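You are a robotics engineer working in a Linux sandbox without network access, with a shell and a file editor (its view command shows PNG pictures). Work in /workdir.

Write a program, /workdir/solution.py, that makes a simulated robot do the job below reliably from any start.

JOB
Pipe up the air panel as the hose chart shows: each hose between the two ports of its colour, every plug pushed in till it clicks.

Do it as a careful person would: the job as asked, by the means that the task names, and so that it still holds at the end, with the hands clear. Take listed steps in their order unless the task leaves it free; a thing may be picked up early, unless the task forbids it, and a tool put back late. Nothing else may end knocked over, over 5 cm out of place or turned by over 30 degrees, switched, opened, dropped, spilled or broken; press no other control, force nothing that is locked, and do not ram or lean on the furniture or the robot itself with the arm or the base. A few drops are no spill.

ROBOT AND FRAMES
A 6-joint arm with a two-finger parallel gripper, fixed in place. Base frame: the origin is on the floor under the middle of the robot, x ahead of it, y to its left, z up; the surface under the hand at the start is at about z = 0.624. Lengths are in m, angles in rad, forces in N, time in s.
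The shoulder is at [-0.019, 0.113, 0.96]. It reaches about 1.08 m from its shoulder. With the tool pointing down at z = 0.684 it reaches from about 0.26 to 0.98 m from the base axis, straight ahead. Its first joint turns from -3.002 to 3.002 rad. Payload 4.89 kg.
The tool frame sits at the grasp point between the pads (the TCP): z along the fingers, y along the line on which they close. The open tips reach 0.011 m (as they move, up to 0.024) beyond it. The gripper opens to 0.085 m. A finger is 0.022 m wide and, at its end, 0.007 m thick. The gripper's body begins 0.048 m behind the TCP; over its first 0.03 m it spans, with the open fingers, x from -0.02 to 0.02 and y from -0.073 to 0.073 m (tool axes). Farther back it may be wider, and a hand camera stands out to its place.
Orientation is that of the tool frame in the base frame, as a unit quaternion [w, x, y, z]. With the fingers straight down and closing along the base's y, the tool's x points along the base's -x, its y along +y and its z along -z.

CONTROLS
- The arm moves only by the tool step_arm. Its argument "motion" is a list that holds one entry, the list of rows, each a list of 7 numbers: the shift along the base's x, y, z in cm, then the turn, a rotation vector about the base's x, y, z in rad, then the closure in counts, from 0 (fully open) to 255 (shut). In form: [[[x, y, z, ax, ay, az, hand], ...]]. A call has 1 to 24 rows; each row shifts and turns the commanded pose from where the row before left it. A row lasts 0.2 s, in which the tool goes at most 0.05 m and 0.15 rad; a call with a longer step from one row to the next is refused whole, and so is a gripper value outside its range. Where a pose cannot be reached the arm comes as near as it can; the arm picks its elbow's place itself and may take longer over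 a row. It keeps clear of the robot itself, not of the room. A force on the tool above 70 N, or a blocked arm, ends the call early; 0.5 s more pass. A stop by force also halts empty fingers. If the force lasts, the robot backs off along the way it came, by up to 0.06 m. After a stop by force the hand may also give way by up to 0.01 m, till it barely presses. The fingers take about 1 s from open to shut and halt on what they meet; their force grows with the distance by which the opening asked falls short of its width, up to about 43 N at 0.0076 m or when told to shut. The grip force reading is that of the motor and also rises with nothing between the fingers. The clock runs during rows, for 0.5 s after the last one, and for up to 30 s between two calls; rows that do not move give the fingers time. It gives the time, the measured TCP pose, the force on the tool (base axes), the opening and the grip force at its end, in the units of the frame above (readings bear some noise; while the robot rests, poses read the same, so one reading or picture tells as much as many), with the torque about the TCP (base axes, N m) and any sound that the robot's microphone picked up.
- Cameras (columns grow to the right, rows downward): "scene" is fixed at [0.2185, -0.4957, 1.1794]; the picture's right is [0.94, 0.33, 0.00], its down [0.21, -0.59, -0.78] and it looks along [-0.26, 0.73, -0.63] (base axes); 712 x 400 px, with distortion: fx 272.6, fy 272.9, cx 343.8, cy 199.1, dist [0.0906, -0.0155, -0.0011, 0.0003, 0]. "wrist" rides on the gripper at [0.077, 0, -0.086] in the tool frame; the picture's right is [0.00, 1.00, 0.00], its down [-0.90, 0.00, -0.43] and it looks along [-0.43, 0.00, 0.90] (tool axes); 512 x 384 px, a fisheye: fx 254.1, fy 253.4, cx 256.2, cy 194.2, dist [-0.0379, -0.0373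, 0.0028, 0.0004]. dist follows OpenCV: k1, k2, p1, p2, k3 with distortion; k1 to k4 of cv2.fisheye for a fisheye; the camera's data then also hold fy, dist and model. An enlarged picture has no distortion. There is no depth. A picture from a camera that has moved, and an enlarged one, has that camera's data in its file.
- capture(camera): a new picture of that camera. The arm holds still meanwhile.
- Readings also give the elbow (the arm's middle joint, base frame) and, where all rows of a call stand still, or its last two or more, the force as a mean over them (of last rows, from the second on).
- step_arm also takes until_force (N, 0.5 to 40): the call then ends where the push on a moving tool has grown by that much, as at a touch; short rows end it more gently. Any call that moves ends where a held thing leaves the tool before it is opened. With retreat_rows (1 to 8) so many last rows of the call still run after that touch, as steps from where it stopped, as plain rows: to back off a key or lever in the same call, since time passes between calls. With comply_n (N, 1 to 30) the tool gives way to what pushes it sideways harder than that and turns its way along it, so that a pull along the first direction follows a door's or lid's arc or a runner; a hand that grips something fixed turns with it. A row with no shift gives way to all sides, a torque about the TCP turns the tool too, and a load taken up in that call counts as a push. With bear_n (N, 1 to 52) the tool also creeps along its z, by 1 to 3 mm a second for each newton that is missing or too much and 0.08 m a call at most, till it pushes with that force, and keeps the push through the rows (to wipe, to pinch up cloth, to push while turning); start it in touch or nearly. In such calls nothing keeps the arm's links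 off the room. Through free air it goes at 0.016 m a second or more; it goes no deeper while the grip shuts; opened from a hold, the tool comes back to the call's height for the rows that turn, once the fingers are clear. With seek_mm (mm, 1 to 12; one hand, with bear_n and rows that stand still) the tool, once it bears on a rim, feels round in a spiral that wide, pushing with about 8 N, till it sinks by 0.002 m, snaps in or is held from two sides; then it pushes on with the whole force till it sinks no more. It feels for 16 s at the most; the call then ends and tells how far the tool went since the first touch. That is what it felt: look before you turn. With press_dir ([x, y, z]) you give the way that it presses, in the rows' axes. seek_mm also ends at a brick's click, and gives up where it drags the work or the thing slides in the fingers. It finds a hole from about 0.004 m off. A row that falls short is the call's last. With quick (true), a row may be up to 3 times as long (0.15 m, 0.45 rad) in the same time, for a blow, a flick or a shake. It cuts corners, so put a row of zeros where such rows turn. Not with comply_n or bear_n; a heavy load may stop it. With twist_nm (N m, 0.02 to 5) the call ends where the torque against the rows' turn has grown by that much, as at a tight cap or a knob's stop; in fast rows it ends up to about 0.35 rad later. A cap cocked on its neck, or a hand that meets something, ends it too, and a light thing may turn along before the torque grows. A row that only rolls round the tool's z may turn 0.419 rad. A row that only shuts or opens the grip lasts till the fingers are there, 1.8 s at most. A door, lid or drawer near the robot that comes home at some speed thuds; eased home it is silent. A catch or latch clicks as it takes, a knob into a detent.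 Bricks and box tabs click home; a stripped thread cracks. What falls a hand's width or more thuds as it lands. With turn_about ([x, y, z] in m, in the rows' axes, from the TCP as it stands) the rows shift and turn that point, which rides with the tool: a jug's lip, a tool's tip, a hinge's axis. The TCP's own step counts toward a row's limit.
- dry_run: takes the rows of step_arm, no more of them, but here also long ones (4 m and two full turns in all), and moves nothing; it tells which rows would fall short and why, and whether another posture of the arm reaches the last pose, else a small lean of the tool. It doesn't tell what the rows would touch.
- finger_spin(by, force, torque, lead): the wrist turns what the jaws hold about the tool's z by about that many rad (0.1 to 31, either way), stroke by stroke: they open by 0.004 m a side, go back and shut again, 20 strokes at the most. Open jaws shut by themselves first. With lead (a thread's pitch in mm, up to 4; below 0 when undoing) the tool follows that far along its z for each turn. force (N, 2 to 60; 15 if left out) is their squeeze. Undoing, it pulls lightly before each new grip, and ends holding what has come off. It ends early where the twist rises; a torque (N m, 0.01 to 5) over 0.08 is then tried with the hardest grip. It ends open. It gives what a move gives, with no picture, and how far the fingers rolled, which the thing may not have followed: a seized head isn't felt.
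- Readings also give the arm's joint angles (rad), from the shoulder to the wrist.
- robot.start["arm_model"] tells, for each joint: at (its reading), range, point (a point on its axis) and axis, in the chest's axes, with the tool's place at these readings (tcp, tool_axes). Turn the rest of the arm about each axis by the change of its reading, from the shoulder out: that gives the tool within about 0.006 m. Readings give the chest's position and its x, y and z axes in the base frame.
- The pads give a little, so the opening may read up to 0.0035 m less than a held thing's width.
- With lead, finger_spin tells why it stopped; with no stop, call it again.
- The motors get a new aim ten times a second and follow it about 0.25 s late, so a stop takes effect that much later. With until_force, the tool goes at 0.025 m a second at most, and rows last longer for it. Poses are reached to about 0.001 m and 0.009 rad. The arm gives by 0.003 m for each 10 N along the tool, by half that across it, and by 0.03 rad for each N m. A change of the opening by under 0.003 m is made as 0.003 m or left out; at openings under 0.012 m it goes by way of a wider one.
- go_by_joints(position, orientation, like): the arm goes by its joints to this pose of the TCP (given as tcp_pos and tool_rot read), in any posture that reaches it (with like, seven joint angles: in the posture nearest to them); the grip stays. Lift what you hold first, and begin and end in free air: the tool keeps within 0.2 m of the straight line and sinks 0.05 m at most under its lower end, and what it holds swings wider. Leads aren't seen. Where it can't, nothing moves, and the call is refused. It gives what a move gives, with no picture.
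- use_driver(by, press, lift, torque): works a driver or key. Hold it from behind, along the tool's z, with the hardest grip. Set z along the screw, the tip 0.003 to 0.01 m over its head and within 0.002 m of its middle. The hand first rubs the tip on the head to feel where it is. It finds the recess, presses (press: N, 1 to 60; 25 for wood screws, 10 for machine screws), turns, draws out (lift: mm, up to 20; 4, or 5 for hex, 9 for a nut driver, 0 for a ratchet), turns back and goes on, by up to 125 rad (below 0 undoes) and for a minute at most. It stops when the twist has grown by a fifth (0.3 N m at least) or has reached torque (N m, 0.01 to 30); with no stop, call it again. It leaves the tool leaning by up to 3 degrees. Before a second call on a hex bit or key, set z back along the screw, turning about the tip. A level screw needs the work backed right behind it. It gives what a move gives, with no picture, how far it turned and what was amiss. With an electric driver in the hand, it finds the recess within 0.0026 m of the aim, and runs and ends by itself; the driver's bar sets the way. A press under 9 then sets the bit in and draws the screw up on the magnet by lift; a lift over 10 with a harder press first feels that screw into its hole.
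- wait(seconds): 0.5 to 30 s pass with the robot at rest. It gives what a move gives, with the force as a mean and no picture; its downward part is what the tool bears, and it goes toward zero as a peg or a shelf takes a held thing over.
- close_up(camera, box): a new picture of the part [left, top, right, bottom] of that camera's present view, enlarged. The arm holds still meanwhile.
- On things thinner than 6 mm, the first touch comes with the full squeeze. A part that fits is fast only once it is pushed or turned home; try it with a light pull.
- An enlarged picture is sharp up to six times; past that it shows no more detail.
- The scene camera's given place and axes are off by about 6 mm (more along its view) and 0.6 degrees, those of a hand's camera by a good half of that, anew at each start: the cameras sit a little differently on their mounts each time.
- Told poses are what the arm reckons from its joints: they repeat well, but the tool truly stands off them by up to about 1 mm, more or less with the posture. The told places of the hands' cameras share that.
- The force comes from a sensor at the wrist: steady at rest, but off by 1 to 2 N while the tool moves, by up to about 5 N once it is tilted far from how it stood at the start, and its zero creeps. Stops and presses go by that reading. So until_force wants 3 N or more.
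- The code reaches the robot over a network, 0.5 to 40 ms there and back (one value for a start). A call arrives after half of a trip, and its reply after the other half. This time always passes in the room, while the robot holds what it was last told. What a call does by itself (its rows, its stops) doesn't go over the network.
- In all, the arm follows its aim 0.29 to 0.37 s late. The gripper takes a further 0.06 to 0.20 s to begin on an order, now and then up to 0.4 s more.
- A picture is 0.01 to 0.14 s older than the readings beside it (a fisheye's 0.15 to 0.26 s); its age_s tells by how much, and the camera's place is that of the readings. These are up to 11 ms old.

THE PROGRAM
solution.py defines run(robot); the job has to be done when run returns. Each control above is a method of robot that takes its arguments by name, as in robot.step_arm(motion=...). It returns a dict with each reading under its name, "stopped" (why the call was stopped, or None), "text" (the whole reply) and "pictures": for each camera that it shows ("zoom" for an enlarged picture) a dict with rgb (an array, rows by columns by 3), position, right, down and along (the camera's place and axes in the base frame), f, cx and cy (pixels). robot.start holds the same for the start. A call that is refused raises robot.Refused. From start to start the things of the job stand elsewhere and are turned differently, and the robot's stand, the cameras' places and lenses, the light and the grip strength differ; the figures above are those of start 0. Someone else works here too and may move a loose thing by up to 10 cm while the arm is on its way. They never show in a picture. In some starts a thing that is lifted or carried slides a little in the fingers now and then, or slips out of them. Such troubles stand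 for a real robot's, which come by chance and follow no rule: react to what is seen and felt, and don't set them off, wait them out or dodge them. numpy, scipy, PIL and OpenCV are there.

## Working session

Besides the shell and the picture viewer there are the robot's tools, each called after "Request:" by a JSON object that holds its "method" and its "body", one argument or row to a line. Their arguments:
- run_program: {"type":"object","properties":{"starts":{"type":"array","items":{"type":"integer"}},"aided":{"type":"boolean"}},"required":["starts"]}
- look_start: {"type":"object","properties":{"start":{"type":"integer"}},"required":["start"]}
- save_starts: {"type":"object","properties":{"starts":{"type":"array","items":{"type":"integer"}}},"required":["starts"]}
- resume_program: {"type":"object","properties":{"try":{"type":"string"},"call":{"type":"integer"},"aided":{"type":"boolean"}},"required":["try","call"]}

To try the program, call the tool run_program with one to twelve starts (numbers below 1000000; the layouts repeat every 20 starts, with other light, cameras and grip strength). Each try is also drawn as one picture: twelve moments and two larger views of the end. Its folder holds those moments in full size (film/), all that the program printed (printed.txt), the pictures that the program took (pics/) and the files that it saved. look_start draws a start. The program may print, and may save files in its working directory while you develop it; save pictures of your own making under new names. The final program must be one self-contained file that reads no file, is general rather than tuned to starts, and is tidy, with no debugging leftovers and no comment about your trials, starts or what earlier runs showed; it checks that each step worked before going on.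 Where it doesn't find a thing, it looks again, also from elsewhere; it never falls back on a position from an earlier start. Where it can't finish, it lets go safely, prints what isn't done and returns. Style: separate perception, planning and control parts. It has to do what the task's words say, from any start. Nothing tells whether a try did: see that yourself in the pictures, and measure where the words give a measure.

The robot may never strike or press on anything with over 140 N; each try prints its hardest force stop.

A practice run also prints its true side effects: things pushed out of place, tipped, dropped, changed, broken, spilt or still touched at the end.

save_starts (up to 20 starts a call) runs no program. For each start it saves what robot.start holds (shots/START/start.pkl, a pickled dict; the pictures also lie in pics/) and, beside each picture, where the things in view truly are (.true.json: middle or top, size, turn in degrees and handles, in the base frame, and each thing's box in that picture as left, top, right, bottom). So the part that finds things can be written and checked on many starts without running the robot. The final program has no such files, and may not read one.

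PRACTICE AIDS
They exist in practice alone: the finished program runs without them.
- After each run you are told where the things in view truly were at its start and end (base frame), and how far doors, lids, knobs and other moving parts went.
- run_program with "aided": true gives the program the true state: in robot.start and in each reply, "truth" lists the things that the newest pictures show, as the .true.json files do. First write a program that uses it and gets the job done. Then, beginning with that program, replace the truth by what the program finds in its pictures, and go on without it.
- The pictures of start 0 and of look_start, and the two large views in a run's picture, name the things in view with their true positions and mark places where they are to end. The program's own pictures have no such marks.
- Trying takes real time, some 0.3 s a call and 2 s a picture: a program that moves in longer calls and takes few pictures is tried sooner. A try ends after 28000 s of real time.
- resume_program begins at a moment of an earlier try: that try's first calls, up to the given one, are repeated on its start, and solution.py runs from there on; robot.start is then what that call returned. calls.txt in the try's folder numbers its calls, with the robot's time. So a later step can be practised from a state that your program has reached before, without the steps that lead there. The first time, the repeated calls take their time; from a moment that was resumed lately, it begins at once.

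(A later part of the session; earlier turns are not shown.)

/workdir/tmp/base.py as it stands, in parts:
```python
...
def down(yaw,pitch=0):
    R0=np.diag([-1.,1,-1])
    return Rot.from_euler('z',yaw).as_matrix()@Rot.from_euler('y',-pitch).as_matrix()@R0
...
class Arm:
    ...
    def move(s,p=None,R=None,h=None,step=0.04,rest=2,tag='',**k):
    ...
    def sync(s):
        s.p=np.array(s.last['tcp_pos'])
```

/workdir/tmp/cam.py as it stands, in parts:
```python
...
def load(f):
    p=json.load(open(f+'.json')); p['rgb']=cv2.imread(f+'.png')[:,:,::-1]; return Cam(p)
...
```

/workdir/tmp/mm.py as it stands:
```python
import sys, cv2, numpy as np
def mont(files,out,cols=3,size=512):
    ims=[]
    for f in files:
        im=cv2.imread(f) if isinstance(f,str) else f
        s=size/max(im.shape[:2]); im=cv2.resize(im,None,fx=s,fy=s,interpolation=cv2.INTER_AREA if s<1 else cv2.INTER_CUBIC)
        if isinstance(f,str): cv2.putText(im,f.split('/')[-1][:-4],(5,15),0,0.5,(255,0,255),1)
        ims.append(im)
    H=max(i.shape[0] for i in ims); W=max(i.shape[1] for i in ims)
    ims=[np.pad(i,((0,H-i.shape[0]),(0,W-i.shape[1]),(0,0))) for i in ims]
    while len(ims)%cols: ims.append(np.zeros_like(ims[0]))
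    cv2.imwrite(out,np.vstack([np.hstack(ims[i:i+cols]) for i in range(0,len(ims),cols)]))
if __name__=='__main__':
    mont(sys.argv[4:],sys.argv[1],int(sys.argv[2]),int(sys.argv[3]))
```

```bash
cd /workdir; sed -e "s/'stopped': None, //; s/'ft_force': \[[^]]*\], //; s/'size': \[[^]]*\], //g; s/'clock': [0-9.]*, //" runs/004_start0/printed.txt | grep -v "^   s" | cut -c1-210 | head -66 | awk 'NR<36 || NR%2==0'; F=(runs/004_start0/pics/*zoom.png); python3 tmp/mm.py tmp/a.png 4 400 ${F[@]:0:12}
```

```text
 aim [0.5211 0.4209 0.701 ] {'tcp_pos': [0.5213, 0.4211, 0.7009], 'mean force': [0.67, 0.35, -0.21], 'wrist_torque': [-0.01, 0.05, 0.02], 'width': 0.0851, 'grasp_force': 0.1}
h100 aim [0.5211 0.4209 0.701 ] {'tcp_pos': [0.5213, 0.4212, 0.7009], 'mean force': [0.17, -0.06, 0.03], 'wrist_torque': [0.02, 0.08, 0.02], 'width': 0.0525, 'grasp_force': 0.0}
h130 aim [0.5211 0.4209 0.701 ] {'tcp_pos': [0.5213, 0.4212, 0.701], 'mean force': [0.15, -0.08, 0.03], 'wrist_torque': [-0.01, -0.01, 0.02], 'width': 0.0422, 'grasp_force': 0.0}
h160 aim [0.5211 0.4209 0.701 ] {'tcp_pos': [0.5213, 0.4212, 0.701], 'mean force': [0.19, -0.07, 0.04], 'wrist_torque': [-0.02, 0.1, 0.02], 'width': 0.0323, 'grasp_force': 0.1}
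h180 aim [0.5211 0.4209 0.701 ] {'tcp_pos': [0.5213, 0.4212, 0.701], 'mean force': [0.19, -0.1, 0.06], 'wrist_torque': [0.05, 0.02, 0.02], 'width': 0.0251, 'grasp_force': 0.1}
h200 aim [0.5211 0.4209 0.701 ] {'tcp_pos': [0.5213, 0.4212, 0.701], 'mean force': [0.21, -0.12, 0.03], 'wrist_torque': [-0.01, 0.05, 0.01], 'width': 0.0185, 'grasp_force': 0.1}
h215 aim [0.5211 0.4209 0.701 ] {'tcp_pos': [0.5213, 0.4212, 0.7009], 'mean force': [0.21, -0.11, 0.06], 'wrist_torque': [0.05, 0.06, 0.02], 'width': 0.0132, 'grasp_force': 0.1}
h230 aim [0.5211 0.4209 0.701 ] {'tcp_pos': [0.5213, 0.4212, 0.701], 'mean force': [0.19, -0.08, 0.05], 'wrist_torque': [-0.02, 0.04, 0.02], 'width': 0.0083, 'grasp_force': 0.1}
h255 aim [0.5211 0.4209 0.701 ] {'tcp_pos': [0.5213, 0.4212, 0.701], 'mean force': [0.2, -0.09, 0.07], 'wrist_torque': [-0.01, 0.02, 0.01], 'width': 0.0, 'grasp_force': 34.5}
h160 aim [0.5211 0.4209 0.701 ] {'tcp_pos': [0.5213, 0.4212, 0.7009], 'mean force': [0.15, -0.08, 0.1], 'wrist_torque': [-0.01, 0.03, 0.02], 'width': 0.032, 'grasp_force': 0.0}
[{'name': 'green plug', 'centre': [0.495, 0.48, 0.631], 'yaw': -59.0, 'tilt': 90, 'foot_top_z': [0.624, 0.638]}, {'name': 'green plug', 'centre': [0.528, 0.425, 0.631], 'yaw': -59.0, 'tilt': 90, 'foot_top_z': [
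 aim [0.5211 0.4209 0.656 ] {'tcp_pos': [0.5209, 0.421, 0.6558], 'mean force': [0.05, 0.06, -0.11], 'wrist_torque': [0.02, 0.0, 0.03], 'width': 0.032, 'grasp_force': 0.1}
touch aim [0.5211 0.4209 0.641 ] {'stopped': "stopped in row 12: the force on the tool changed by as much as was asked; the commanded pose now lies on the row's line, as far along as the tool got", 'tcp_pos': [
clock: 17.0
tcp_pos: [0.521, 0.4212, 0.6473]
tool_rot: [-0.001, -0.266, 0.964, 0.001]
ft_force: [-0.1, 0.1, 0.5]
wrist_torque: [0.0, -0.02, 0.03]
width: 0.032
grasp_force: 0.1
joint angles: [0.524, 0.867, 0.0, 1.78, 2.646, 1.569, -0.016]
elbow: [0.3372, 0.1678, 1.2351]
joints allow a turn about the tool's z of: [2.967, -2.967]
chest position: [-0.0, -0.0001, 0.9599]
chest axes: [[1.0, 0.0, 0.0], [0.0, 1.0, 0.0], [0.0, 0.0, 1.0]]
stopped in row 12: the force on the tool changed by as much as was asked; the commanded pose now lies on the row's line, as far along as the tool got
rest aim [0.521  0.4212 0.6473] {'tcp_pos': [0.521, 0.4212, 0.6473], 'mean force': [-0.33, 0.03, 0.53], 'wrist_torque': [0.02, -0.05, 0.02], 'width': 0.032, 'grasp_force': 0.1}
rest aim [0.521  0.4212 0.6473] {'tcp_pos': [0.521, 0.4212, 0.6473], 'mean force': [-0.23, 0.03, 0.43], 'wrist_torque': [0.0, 0.01, 0.02], 'width': 0.032, 'grasp_force': 0.1}
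 aim [0.521  0.4212 0.6493] {'tcp_pos': [0.5208, 0.4211, 0.6493], 'mean force': [-0.06, 0.29, 0.34], 'wrist_torque': [-0.11, 0.02, 0.01], 'width': 0.032, 'grasp_force': 0.1}
[{'name': 'green plug', 'centre': [0.495, 0.48, 0.631], 'yaw': -59.0, 'tilt': 90, 'foot_top_z': [0.624, 0.638]}, {'name': 'green plug', 'centre': [0.528, 0.425, 0.631], 'yaw': -59.0, 'tilt': 90, 'foot_top_z': [
shut aim [0.521  0.4212 0.6493] {'tcp_pos': [0.5208, 0.4211, 0.6493], 'mean force': [-0.05, 0.41, 0.28], 'wrist_torque': [-0.03, 0.0, 0.0], 'width': 0.0135, 'grasp_force': 42.2}
[{'name': 'green plug', 'centre': [0.495, 0.48, 0.631], 'yaw': -59.0, 'tilt': 90, 'foot_top_z': [0.624, 0.638]}, {'name': 'green plug', 'centre': [0.527, 0.426, 0.631], 'yaw': -59.0, 'tilt': 90, 'foot_top_z': [
 aim [0.521  0.4212 0.7293] {'tcp_pos': [0.5212, 0.4212, 0.7297], 'mean force': [-0.48, 0.05, 0.04], 'wrist_torque': [-0.02, -0.04, 0.0], 'width': 0.0135, 'grasp_force': 42.7}
[{'name': 'green plug', 'centre': [0.494, 0.482, 0.631], 'yaw': -60.0, 'tilt': 90, 'foot_top_z': [0.622, 0.64]}, {'name': 'green plug', 'centre': [0.527, 0.426, 0.712], 'yaw': -59.0, 'tilt': 90, 'foot_top_z': [
 aim [0.6593 0.3248 0.7265] {'tcp_pos': [0.6595, 0.3246, 0.7258], 'mean force': [-0.27, 0.21, -0.13], 'wrist_torque': [-0.04, -0.11, 0.0], 'width': 0.0135, 'grasp_force': 42.8}
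 aim [0.6725 0.3399 0.6865] {'tcp_pos': [0.673, 0.34, 0.686], 'mean force': [0.01, 0.55, -0.18], 'wrist_torque': [-0.04, -0.04, 0.0], 'width': 0.0135, 'grasp_force': 43.2}
in0 aim [0.6777 0.3459 0.6865] {'tcp_pos': [0.6781, 0.346, 0.6865], 'mean force': [-0.35, 0.06, -0.23], 'wrist_torque': [0.07, -0.06, 0.01], 'width': 0.0135, 'grasp_force': 42.7}
in2 aim [0.679  0.3475 0.6865] {'tcp_pos': [0.6797, 0.3476, 0.6863], 'mean force': [-0.43, 0.62, -0.53], 'wrist_torque': [-0.11, -0.12, 0.01], 'width': 0.0135, 'grasp_force': 42.6}
in4 aim [0.6803 0.349  0.6865] {'tcp_pos': [0.68, 0.3492, 0.6864], 'mean force': [-0.11, 0.51, -0.2], 'wrist_torque': [-0.02, 0.01, 0.02], 'width': 0.0135, 'grasp_force': 43.2}
in6 aim [0.6816 0.3505 0.6865] {'tcp_pos': [0.6803, 0.3491, 0.6863], 'mean force': [-5.53, -4.66, 1.67], 'wrist_torque': [-0.1, 0.07, 0.05], 'width': 0.0135, 'grasp_force': 42.9}
in8 aim [0.683  0.352  0.6865] {'tcp_pos': [0.6804, 0.3491, 0.6865], 'mean force': [-10.35, -9.2, 3.11], 'wrist_torque': [-0.19, 0.08, 0.09], 'width': 0.0135, 'grasp_force': 43.0}
in10 aim [0.6843 0.3535 0.6865] {'tcp_pos': [0.6805, 0.3492, 0.6866], 'mean force': [-15.35, -13.93, 4.53], 'wrist_torque': [-0.19, 0.18, 0.12], 'width': 0.0135, 'grasp_force': 42.2}
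in12 aim [0.6856 0.355  0.6865] {'tcp_pos': [0.6806, 0.3489, 0.6862], 'mean force': [-19.76, -18.45, 5.96], 'wrist_torque': [-0.26, 0.28, 0.14], 'width': 0.0135, 'grasp_force': 42.5}
in14 aim [0.6869 0.3565 0.6865] {'tcp_pos': [0.6807, 0.349, 0.6863], 'mean force': [-21.88, -22.0, 6.74], 'wrist_torque': [-0.29, 0.23, 0.13], 'width': 0.0135, 'grasp_force': 42.5}
in16 aim [0.6882 0.358  0.6865] {'tcp_pos': [0.6811, 0.3492, 0.6858], 'mean force': [-25.69, -26.15, 6.79], 'wrist_torque': [-0.33, 0.3, 0.15], 'width': 0.0135, 'grasp_force': 43.0}
in18 aim [0.6895 0.3595 0.6865] {'tcp_pos': [0.6817, 0.35, 0.6854], 'mean force': [-28.62, -29.74, 6.36], 'wrist_torque': [-0.44, 0.36, 0.07], 'width': 0.0135, 'grasp_force': 42.7}
in20 aim [0.6908 0.361  0.6865] {'tcp_pos': [0.6832, 0.3514, 0.6841], 'mean force': [-28.01, -28.75, 5.02], 'wrist_torque': [-0.55, 0.47, 0.02], 'width': 0.0135, 'grasp_force': 42.7}
in22 aim [0.6921 0.3626 0.6865] {'tcp_pos': [0.6843, 0.3527, 0.6835], 'mean force': [-28.89, -29.13, 3.26], 'wrist_torque': [-0.49, 0.4, 0.04], 'width': 0.0135, 'grasp_force': 43.0}
in24 aim [0.6935 0.3641 0.6865] {'tcp_pos': [0.686, 0.3548, 0.6824], 'mean force': [-27.62, -27.25, 2.01], 'wrist_torque': [-0.56, 0.41, 0.05], 'width': 0.0135, 'grasp_force': 42.9}
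in26 aim [0.6948 0.3656 0.6865] {'tcp_pos': [0.688, 0.3576, 0.6828], 'mean force': [-25.97, -25.87, 0.55], 'wrist_torque': [-0.5, 0.36, 0.03], 'width': 0.0135, 'grasp_force': 43.1}
in28 aim [0.6961 0.3671 0.6865] {'tcp_pos': [0.6892, 0.3589, 0.6831], 'mean force': [-25.33, -25.26, 1.95], 'wrist_torque': [-0.41, 0.41, 0.02], 'width': 0.0132, 'grasp_force': 42.7}
```

View /workdir/tmp/a.png

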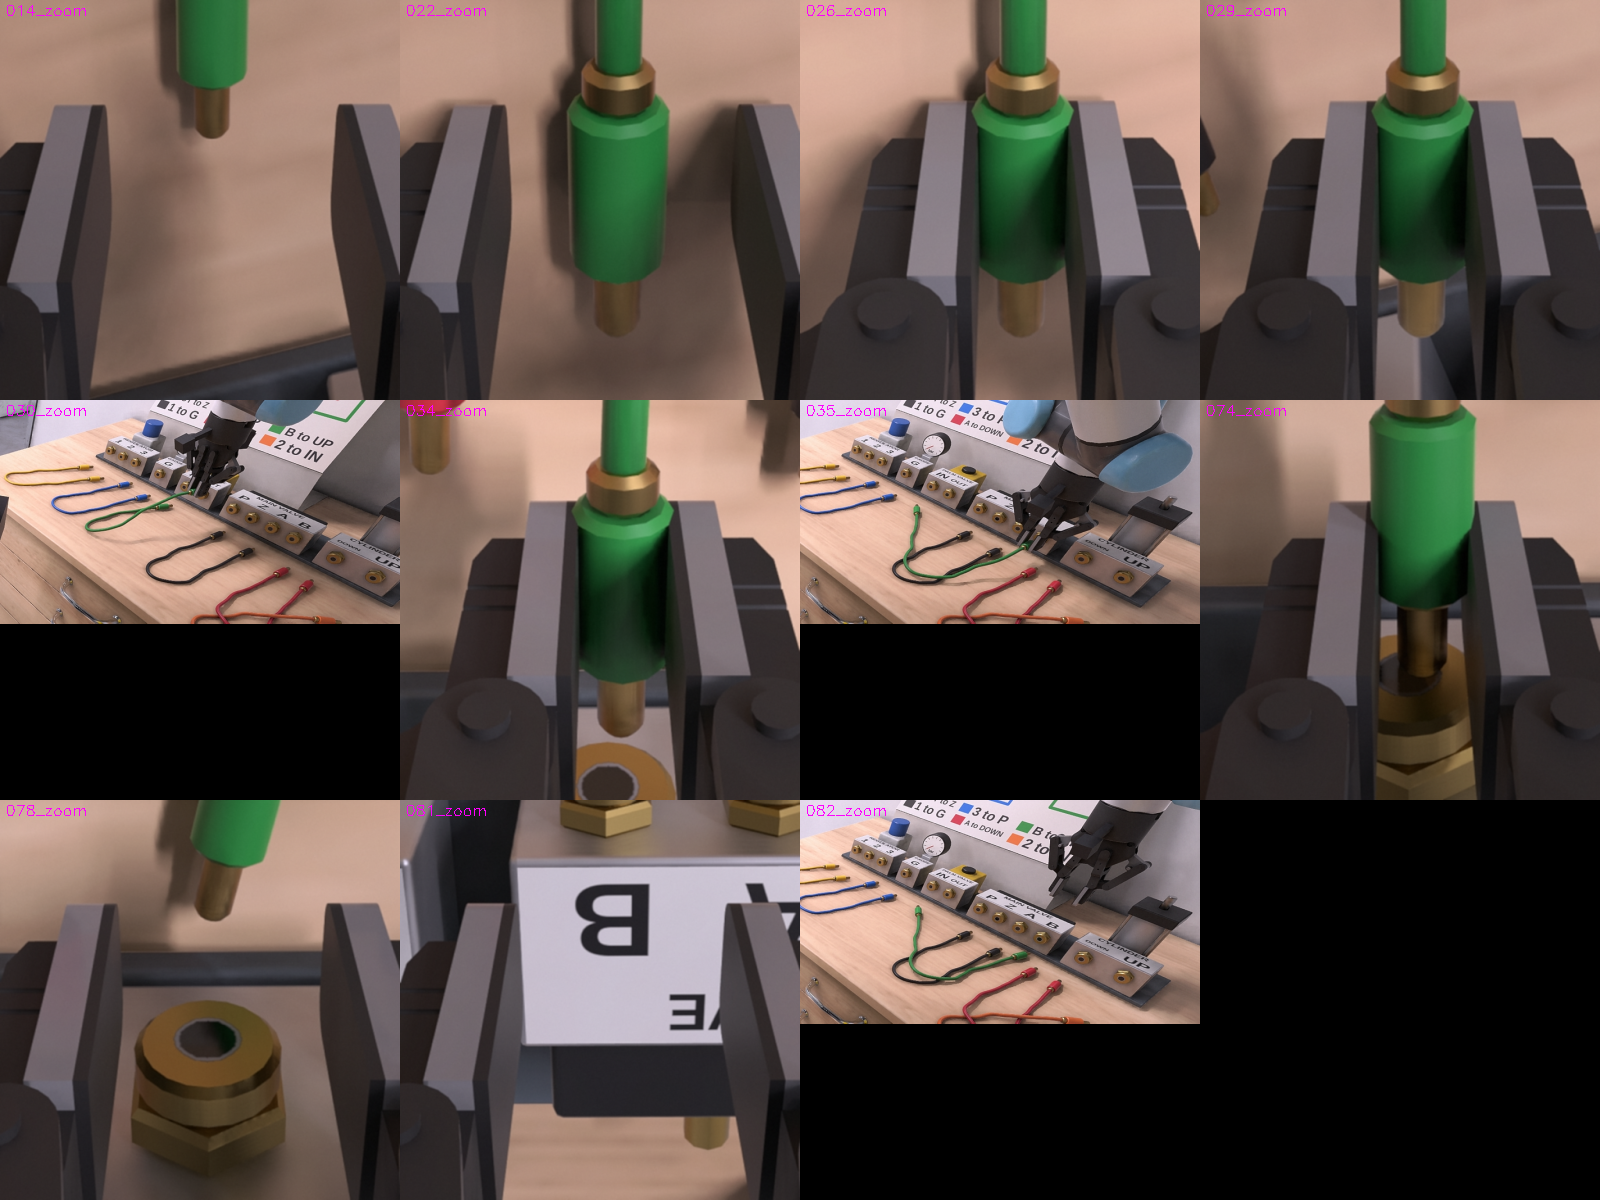

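```bash
cd /workdir; cat tmp/base.py - > solution.py <<'E'
def run(robot):
    a=Arm(robot)
    def shot(boxes=(),name='green plug'):
        r=robot.capture(camera='scene')
        for b in boxes: robot.close_up(camera='wrist',box=b)
        T=r['truth']['things'] if isinstance(r['truth'],dict) else r['truth']
        T=[t for t in T if t['name']==name]
        print([(t['centre'],t['yaw'],t['tilt']) for t in T]); return T
    B=[[206,200,316,320]]
    yaw=np.radians(49); n=np.array([np.cos(yaw),np.sin(yaw),0]); u=np.array([n[1],-n[0],0])
    def pick(c,y):
        y=np.radians(y); d=np.array([np.cos(y),np.sin(y),0]); g=np.array(c)-0.008*d
        a.move(g+0.12*Z,down(y),h=160)
        a.move(g+0.0183*Z)
        a.move(h=255,rest=0,tag='shut')
        a.move(a.p+0.08*Z)
    pick([0.528,0.425,0.631],31)
    port=np.array([0.6987,0.3701,0.669])+0.0023*u
    t=port+0.0175*Z
    a.move(t-0.06*n+0.04*Z,down(yaw))
    a.move(t-0.04*n); shot(B)
    for i in range(30):
        a.move(t-(0.032-0.001*i)*n,tag='in%d'%i)
        print('   s %.4f F %.1f'%((np.array(a.last['tcp_pos'])-port)@n,np.array(a.last['mean force'])@n))
        if np.array(a.last['mean force'])@n<-34: break
    print(a.last['text'])
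    shot(B)
    a.move(h=170,rest=0); a.move(a.p-0.01*n); shot(B); a.move(a.p+0.1*Z); shot(B);robot.close_up(camera='scene',box=[480,100,680,250])
    for c,y,port,off,name in (([0.637,0.355,0.631],45,[0.6384,0.4226,0.669],0.002*u,'black plug'),([0.448,0.51,0.631],37,[0.525,0.5202,0.669],0.003*Z,'blue plug'),([0.339,0.567,0.631],26,[0.3895,0.6383,0.6685],-0.001*u,'yellow plug')):
        pick(c,y)
        port=np.array(port)+0.0023*u+off
        t=port+0.0175*Z
        a.move(t-0.06*n+0.04*Z,down(yaw))
        a.move(t-0.031*n); shot(B,name)
        a.move(bear_n=30,seek_mm=5,press_dir=list(n),rest=3); print(a.last['text'])
        print('   s %.4f'%((np.array(a.last['tcp_pos'])-port)@n))
        shot(B,name)
        a.sync(); a.move(tag='rest')
        a.move(h=170,rest=0); a.sync(); a.move(a.p-0.01*n); shot(B,name); a.move(a.p+0.1*Z)
E
```

```text
(no output)
```

Request:
{"method": "run_program", "body": {
  "starts": [0],
  "aided": true
}}

```text
start 0: the program ran to its end; ended at 112 s after 98 calls; force stops 0; side effects: none; picture: runs/005_start0/film.png
truly, at the start (base frame, m): yellow hose middle [0.205, 0.537, 0.628]; yellow plug middle [0.31, 0.625, 0.631], turned -64.0 degrees; yellow plug middle [0.339, 0.567, 0.631], turned -64.0 degrees; blue hose middle [0.323, 0.455, 0.628]; blue plug middle [0.41, 0.561, 0.631], turned -53.0 degrees; blue plug middle [0.448, 0.51, 0.631], turned -53.0 degrees; green hose middle [0.396, 0.385, 0.628]; green plug middle [0.495, 0.48, 0.631], turned -59.0 degrees; green plug middle [0.528, 0.425, 0.631], turned -59.0 degrees; black hose middle [0.52, 0.284, 0.628]; black plug middle [0.592, 0.4, 0.631], turned -45.0 degrees; black plug middle [0.637, 0.355, 0.631], turned -45.0 degrees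; red hose middle [0.617, 0.193, 0.63]; red plug middle [0.686, 0.308, 0.631], turned -44.0 degrees; red plug middle [0.719, 0.281, 0.631], turned -36.0 degrees; orange hose middle [0.602, 0.124, 0.629]
truly, at the end (base frame, m): yellow hose middle [0.276, 0.541, 0.64]; yellow plug middle [0.325, 0.666, 0.631], turned -38.0 degrees; yellow plug middle [0.385, 0.631, 0.67], turned -40.0 degrees; blue hose middle [0.4, 0.428, 0.64]; blue plug middle [0.414, 0.57, 0.631], turned -24.0 degrees; blue plug middle [0.52, 0.512, 0.67], turned -40.0 degrees; green hose middle [0.562, 0.29, 0.642]; green plug middle [0.528, 0.448, 0.631], turned -2.0 degrees; green plug middle [0.695, 0.364, 0.669], turned -41.0 degrees; black hose middle [0.537, 0.315, 0.639]; black plug middle [0.6, 0.421, 0.631], turned -46.0 degrees; black plug middle [0.635, 0.416, 0.669], turned -40.0 degrees; red hose middle [0.617, 0.193, 0.63]; red plug middle [0.686, 0.308, 0.631], turned -44.0 degrees; red plug middle [0.719, 0.281, 0.631], turned -36.0 degrees; orange hose middle [0.602, 0.124, 0.629]
 [-0.59, 1.13, -0.71], 'wrist_torque': [-0.12, -0.11, 0.02], 'width': 0.0135, 'grasp_force': 43.0}
[([0.322, 0.653, 0.631], -42.0, 90), ([0.375, 0.62, 0.667], -40.0, 90)]
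 aim [0.3701 0.6141 0.686 ] {'stopped': 'stopped in row 4: it sank and bears again, or is held from two sides; the commanded pose is now the measured one', 'clock': 106.5, 'tcp_pos': [0.3812, 0.6254, 0.688], 'ft_force': [-2.5, 0.7, -1.8], 'mean force': [-6.37, -6.36, 0.42], 'wrist_torque': [-0.22, -0.13, 0.09], 'width': 0.0135, 'grasp_force': 42.4, 'the tool went since the first touch': [0.0098, 0.0099, 0.0024], 'heard': 'snap', 'stopped in row 4': 'it sank and bears again, or is held from two sides; the commanded pose is now the measured one'}
clock: 106.5
tcp_pos: [0.3812, 0.6254, 0.688]
tool_rot: [-0.098, -0.415, 0.903, -0.045]
ft_force: [-2.5, 0.7, -1.8]
mean force: [-6.37, -6.36, 0.42]
wrist_torque: [-0.22, -0.13, 0.09]
width: 0.0135
grasp_force: 42.4
joint angles: [0.902, 0.96, 0.0, 1.326, 2.072, 1.562, 0.038]
elbow: [0.2711, 0.2781, 1.2031]
joints allow a turn about the tool's z of: [2.967, -2.967]
the tool went since the first touch: [0.0098, 0.0099, 0.0024]
chest position: [0.0, 0.0001, 0.9598]
chest axes: [[1.0, 0.0, 0.0], [0.0, 1.0, 0.0], [0.0, 0.0, 1.0]]
heard: snap
stopped in row 4: it sank and bears again, or is held from two sides; the commanded pose is now the measured one
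   s -0.0152
[([0.325, 0.666, 0.631], -38.0, 90), ([0.385, 0.631, 0.67], -40.0, 88)]
rest aim [0.3812 0.6254 0.688 ] {'stopped': None, 'clock': 107.7, 'tcp_pos': [0.3812, 0.6254, 0.688], 'ft_force': [-1.9, 0.8, -1.1], 'mean force': [-1.9, 0.7, -0.97], 'wrist_torque': [-0.13, -0.19, 0.06], 'width': 0.0135, 'grasp_force': 42.6}
 aim [0.3812 0.6254 0.688 ] {'stopped': None, 'clock': 108.9, 'tcp_pos': [0.3812, 0.6254, 0.688], 'ft_force': [-1.5, 0.8, -0.6], 'mean force': [-1.29, 1.06, -0.57], 'wrist_torque': [-0.13, -0.18, 0.07], 'width': 0.0281, 'grasp_force': 0.0}
 aim [0.3746 0.6179 0.688 ] {'stopped': None, 'clock': 110.1, 'tcp_pos': [0.3747, 0.6184, 0.6878], 'ft_force': [-1.0, 1.2, -0.3], 'mean force': [-1.04, 1.27, -0.39], 'wrist_torque': [-0.17, -0.11, 0.07], 'width': 0.0281, 'grasp_force': 0.1}
[([0.325, 0.666, 0.631], -38.0, 90), ([0.385, 0.631, 0.67], -40.0, 89)]
 aim [0.3746 0.6179 0.788 ] {'stopped': None, 'clock': 111.8, 'tcp_pos': [0.3749, 0.6183, 0.7877], 'ft_force': [-1.1, 1.0, -0.6], 'mean force': [-1.2, 0.95, -0.03], 'wrist_torque': [-0.16, -0.13, 0.07], 'width': 0.0281, 'grasp_force': 0.0}
```

```bash
cd /workdir; grep -E "^   s|^heard|^stopped|^the tool went|^tool_rot|^clock|^\[\(" runs/005_start0/printed.txt | cut -c1-200; grep -E "^in.*heard" runs/005_start0/printed.txt | cut -c1-400;  F=(runs/005_start0/pics/*zoom.png); python3 tmp/mm.py tmp/a.png 5 320 ${F[@]:0:15}
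```

```text
[([0.525, 0.448, 0.631], -12.0, 89), ([0.679, 0.345, 0.668], -41.0, 90)]
   s -0.0323 F 0.1
   s -0.0315 F -0.1
   s -0.0298 F -0.2
   s -0.0288 F -0.3
   s -0.0275 F -0.5
   s -0.0269 F -2.3
   s -0.0258 F -1.5
   s -0.0253 F -2.2
   s -0.0244 F -2.9
   s -0.0231 F -2.6
   s -0.0220 F -2.9
   s -0.0214 F -4.6
   s -0.0213 F -5.8
   s -0.0204 F -6.8
   s -0.0199 F -8.5
   s -0.0194 F -10.5
   s -0.0174 F -9.2
   s -0.0165 F -8.8
   s -0.0160 F -9.0
   s -0.0153 F -11.9
   s -0.0153 F -14.1
   s -0.0150 F -18.1
   s -0.0150 F -20.6
   s -0.0148 F -24.3
   s -0.0148 F -27.0
   s -0.0147 F -28.8
   s -0.0145 F -31.6
   s -0.0144 F -33.8
   s -0.0141 F -36.8
clock: 45.1
tool_rot: [-0.016, -0.415, 0.909, -0.004]
[([0.526, 0.448, 0.631], -9.0, 88), ([0.696, 0.364, 0.669], -41.0, 90)]
[([0.526, 0.448, 0.631], -9.0, 88), ([0.696, 0.364, 0.669], -41.0, 90)]
[([0.526, 0.448, 0.631], -9.0, 88), ([0.696, 0.364, 0.669], -41.0, 90)]
[([0.597, 0.409, 0.631], -46.0, 90), ([0.626, 0.403, 0.668], -41.0, 90)]
clock: 64.5
tool_rot: [-0.029, -0.419, 0.908, -0.011]
the tool went since the first touch: [0.0078, 0.0118, 0.0017]
heard: snap
stopped in row 4: it sank and bears again, or is held from two sides; the commanded pose is now the measured one
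   s -0.0126
[([0.6, 0.421, 0.631], -46.0, 90), ([0.635, 0.416, 0.67], -40.0, 88)]
[([0.6, 0.421, 0.631], -46.0, 90), ([0.635, 0.416, 0.67], -40.0, 88)]
[([0.414, 0.569, 0.631], -28.0, 90), ([0.511, 0.502, 0.671], -41.0, 90)]
clock: 85.4
tool_rot: [-0.07, -0.418, 0.905, -0.031]
the tool went since the first touch: [0.0061, 0.0067, 0.0003]
stopped in row 4: it sank and bears again, or is held from two sides; the commanded pose is now the measured one
   s -0.0164
[([0.414, 0.57, 0.631], -24.0, 90), ([0.52, 0.512, 0.67], -40.0, 87)]
[([0.414, 0.57, 0.631], -24.0, 90), ([0.52, 0.512, 0.67], -40.0, 88)]
[([0.322, 0.653, 0.631], -42.0, 90), ([0.375, 0.62, 0.667], -40.0, 90)]
clock: 106.5
tool_rot: [-0.098, -0.415, 0.903, -0.045]
the tool went since the first touch: [0.0098, 0.0099, 0.0024]
heard: snap
stopped in row 4: it sank and bears again, or is held from two sides; the commanded pose is now the measured one
   s -0.0152
[([0.325, 0.666, 0.631], -38.0, 90), ([0.385, 0.631, 0.67], -40.0, 88)]
[([0.325, 0.666, 0.631], -38.0, 90), ([0.385, 0.631, 0.67], -40.0, 89)]
in17 aim [0.6906 0.3573 0.6865] {'stopped': None, 'clock': 31.9, 'tcp_pos': [0.6896, 0.3561, 0.6878], 'ft_force': [-6.0, -6.0, 4.0], 'mean force': [-6.35, -6.08, 3.86], 'wrist_torque': [-0.1, 0.1, 0.02], 'width': 0.0135, 'grasp_force': 42.7, 'heard': 'snap'}
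```

View /workdir/tmp/a.png

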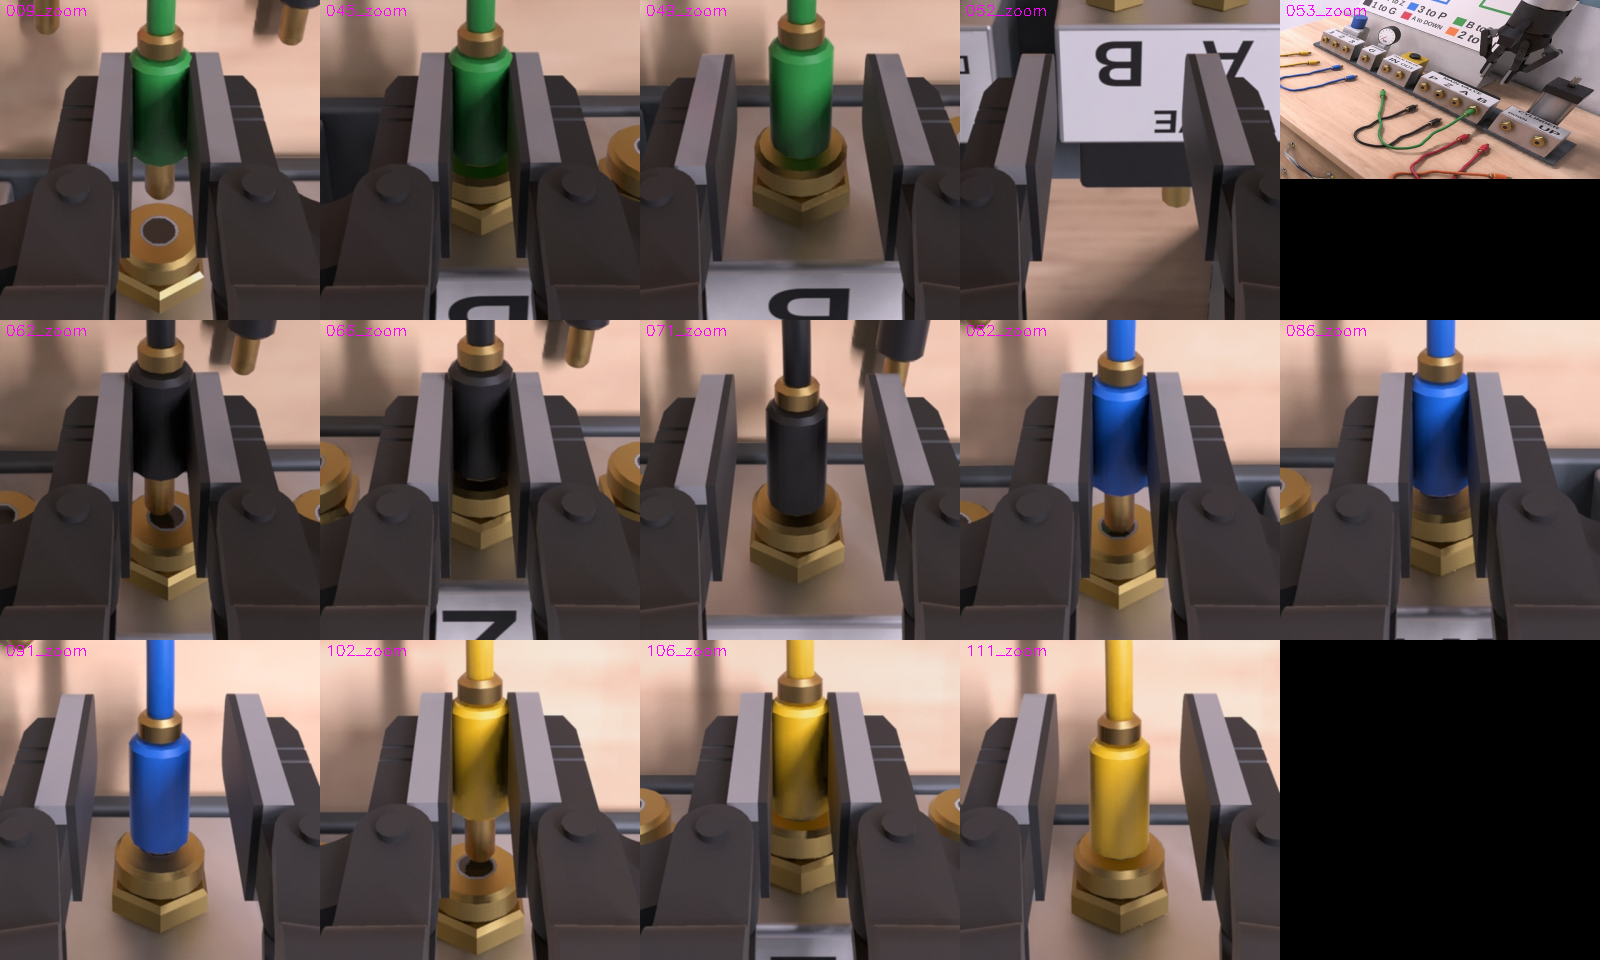

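```bash
cd /workdir; python3 tmp/mm.py tmp/a.png 5 320 $(for s in $(seq 6 19); do echo shots/$s/pics/000_wrist.png; done)
```

```text
(no output)
```

View /workdir/tmp/a.png

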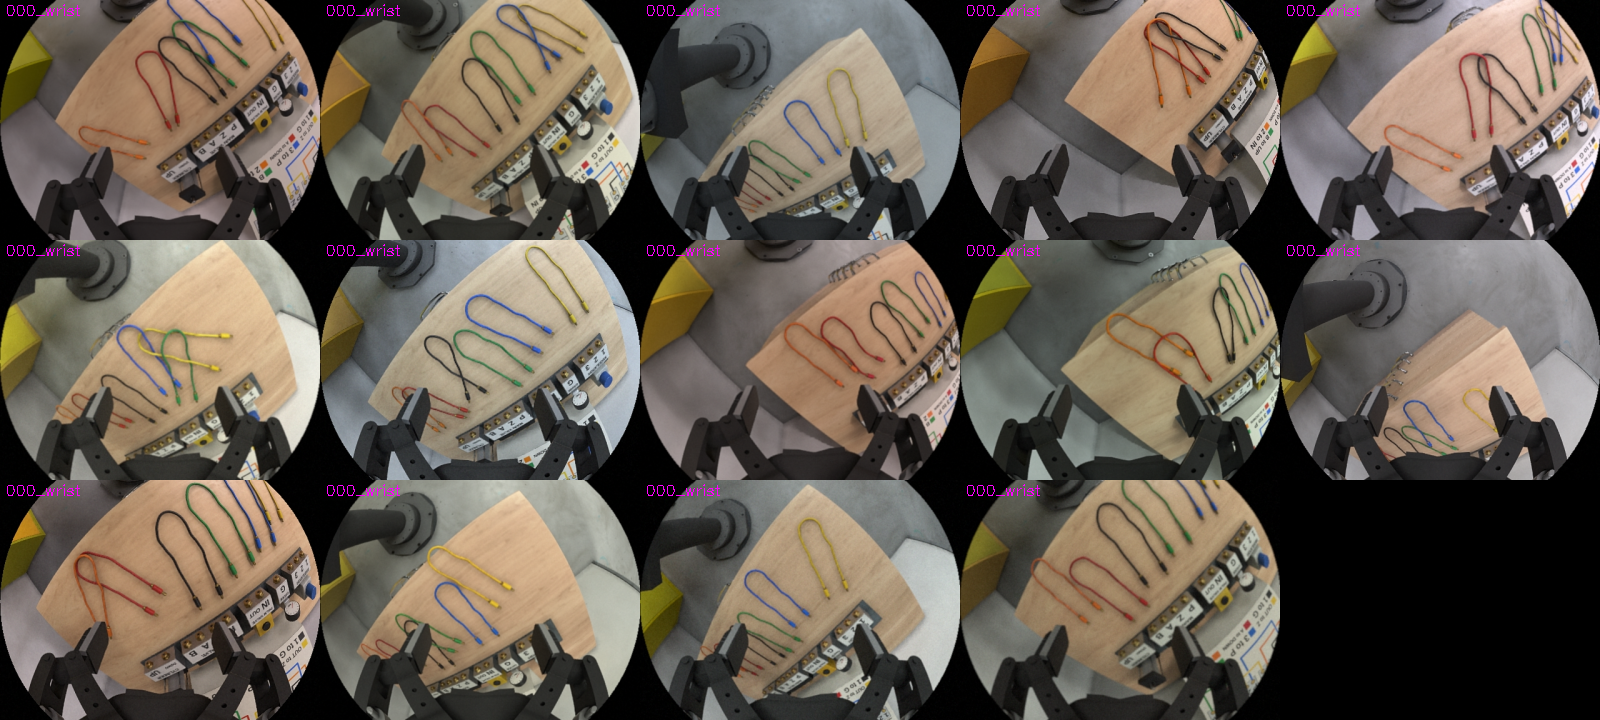

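View /workdir/runs/005_start0/film.png

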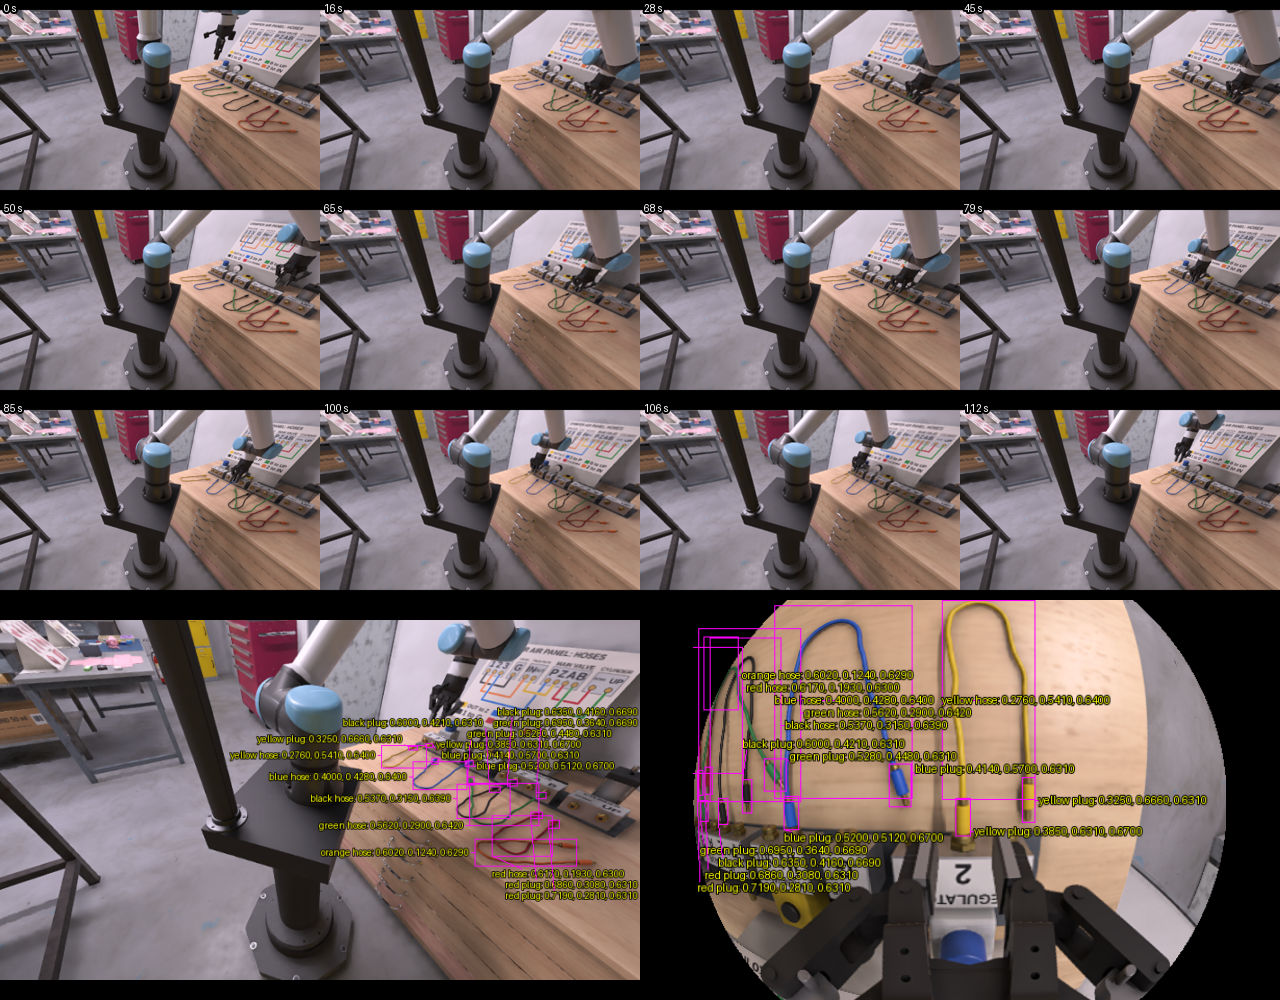

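```bash
cd /workdir; mkdir -p src; cat > src/00_head.py <<'E'
"""Pipes up the air panel as its hose chart shows."""
from dataclasses import dataclass

import cv2
import numpy as np
from scipy import ndimage
from scipy.optimize import least_squares
from scipy.spatial.transform import Rotation

UP = np.array([0.0, 0.0, 1.0])
BENCH_Z = 0.624

def unit(v):
    return v / np.linalg.norm(v, axis=-1, keepdims=True)


def heading(yaw):
    return np.array([np.cos(yaw), np.sin(yaw), 0.0])


def yaw_of(v):
    return float(np.arctan2(v[1], v[0]))


def wrap(angle):
    return (angle + np.pi) % (2 * np.pi) - np.pi


def facing(yaw, lean=0.0):
    """Tool axes with the fingers down and the camera looking toward yaw; lean tips the fingers that way."""
    return Rotation.from_euler("ZY", [yaw, -lean]).as_matrix() @ np.diag([-1.0, 1.0, -1.0])


class View:
    def __init__(self, picture, mount=np.zeros(6)):
        self.picture = picture
        self.rgb = np.ascontiguousarray(picture["rgb"])
        told = Rotation.from_matrix(np.array([picture[k] for k in ("right", "down", "along")], float).T)
        self.position = np.asarray(picture["position"], float) + told.apply(mount[:3])
        self.axes = (told * Rotation.from_rotvec(mount[3:])).as_matrix()
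        self.focal = np.array([picture["f"], picture.get("fy", picture["f"])], float)
        self.centre = np.array([picture["cx"], picture["cy"]], float)
        self.fisheye = np.asarray(picture["dist"], float) if picture.get("model") == "fisheye" else None

    def project(self, points):
        local = (np.asarray(points) - self.position) @ self.axes
        if self.fisheye is None:
            return local[..., :2] / np.maximum(local[..., 2:], 1e-3) * self.focal + self.centre
        off_axis = np.linalg.norm(local[..., :2], axis=-1, keepdims=True) + 1e-9
        angle = np.minimum(np.arctan2(off_axis, local[..., 2:]), 1.4)
        radius = angle * np.polyval([*self.fisheye[::-1], 1.0], angle ** 2)
        return local[..., :2] / off_axis * radius * self.focal + self.centre

    def rays(self, pixels):
        flat = (np.asarray(pixels, float) - self.centre) / self.focal
        if self.fisheye is not None:
            flat = cv2.fisheye.undistortPoints(flat.reshape(-1, 1, 2), np.eye(3), self.fisheye).reshape(flat.shape)
        return unit(np.concatenate([flat, np.ones_like(flat[..., :1])], axis=-1) @ self.axes.T)

    def sample(self, image, points):
        pixels = self.project(points).astype(np.float32)
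        return cv2.remap(image, pixels, None, cv2.INTER_LINEAR)

def hose_spots(view):
    x, y = np.meshgrid(*[np.arange(-0.7, 0.7, 0.003)] * 2)
    grid = np.dstack([x + view.position[0], y + view.position[1], np.full_like(x, BENCH_Z)])
    top = view.sample(view.rgb, grid)
    ground = cv2.medianBlur(top, 15).astype(np.float32) + 1
    r, g, b = np.moveaxis(ground, 2, 0)
    wood = (r > 70) & (g < 0.98 * r) & (g > 0.6 * r) & (b < 0.92 * g) & (b > 0.4 * r)
    wood = ndimage.binary_erosion(wood, iterations=7)
    return grid[wood & (np.abs(top / ground - 1).max(axis=2) > 0.4)]
E
cat > tmp/t2.py <<'E'
exec(open('src/00_head.py').read())
import pickle, json
for s in range(20):
    d=pickle.load(open(f'shots/{s}/start.pkl','rb'))
    P=hose_spots(View(d['pictures']['wrist']))
    T=json.load(open(f'shots/{s}/pics/000_scene.true.json'))['things']
    C=np.array([t['centre'] for t in T if 'hose' in t['name']])
    u=np.linalg.svd(C[:,:2]-C[:,:2].mean(0))[2][0]; u*=np.sign(u[0])
    print(s,len(P),np.round(np.median(P,0),2),np.round(C.mean(0),2),round(np.degrees(yaw_of(np.median(P,0)))),round(np.degrees(yaw_of(u)))+90)
E
python3 tmp/t2.py
```

```text
0 2020 [0.48 0.4  0.62] [0.44 0.33 0.63] 40 46
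1 1623 [0.51 0.51 0.62] [0.39 0.48 0.62] 45 53
2 2243 [0.52 0.49 0.62] [0.51 0.45 0.62] 43 45
3 1623 [0.39 0.5  0.62] [0.38 0.41 0.62] 52 48
4 1706 [0.38 0.47 0.62] [0.34 0.38 0.63] 51 50
5 1741 [0.43 0.33 0.62] [0.41 0.29 0.63] 37 33
6 2219 [0.51 0.31 0.62] [0.46 0.25 0.62] 31 45
7 1873 [0.4  0.43 0.62] [0.34 0.38 0.62] 47 46
8 1097 [0.38 0.42 0.62] [0.37 0.32 0.62] 47 46
9 1844 [0.5  0.45 0.62] [0.35 0.46 0.63] 42 49
10 1351 [0.54 0.4  0.62] [0.46 0.39 0.62] 37 43
11 1603 [0.53 0.44 0.62] [0.48 0.32 0.62] 40 37
12 1881 [0.48 0.5  0.62] [0.48 0.48 0.63] 46 46
13 2056 [0.57 0.49 0.62] [0.48 0.43 0.62] 41 37
14 1704 [0.55 0.27 0.62] [0.42 0.26 0.63] 26 37
15 880 [0.49 0.38 0.62] [0.54 0.32 0.62] 38 36
16 2415 [0.54 0.26 0.62] [0.45 0.21 0.63] 26 37
17 1472 [0.44 0.46 0.62] [0.42 0.3  0.62] 46 39
18 1514 [0.36 0.54 0.62] [0.4  0.4  0.61] 56 49
19 1413 [0.48 0.43 0.62] [0.36 0.41 0.63] 42 52
```

```bash
cd /workdir; cat src/00_head.py tmp/base.py - > solution.py <<'E'
def run(robot):
    a=Arm(robot); a.show=lambda *x:None
    m=np.median(hose_spots(View(robot.start['pictures']['wrist'])),0)
    yaw=yaw_of(m)
    a.move(m-0.10*heading(yaw)+0.22*UP,facing(yaw,0.7))
    robot.capture(camera='wrist')
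    robot.close_up(camera='wrist',box=[56,40,456,300])
E
```

```text
(no output)
```

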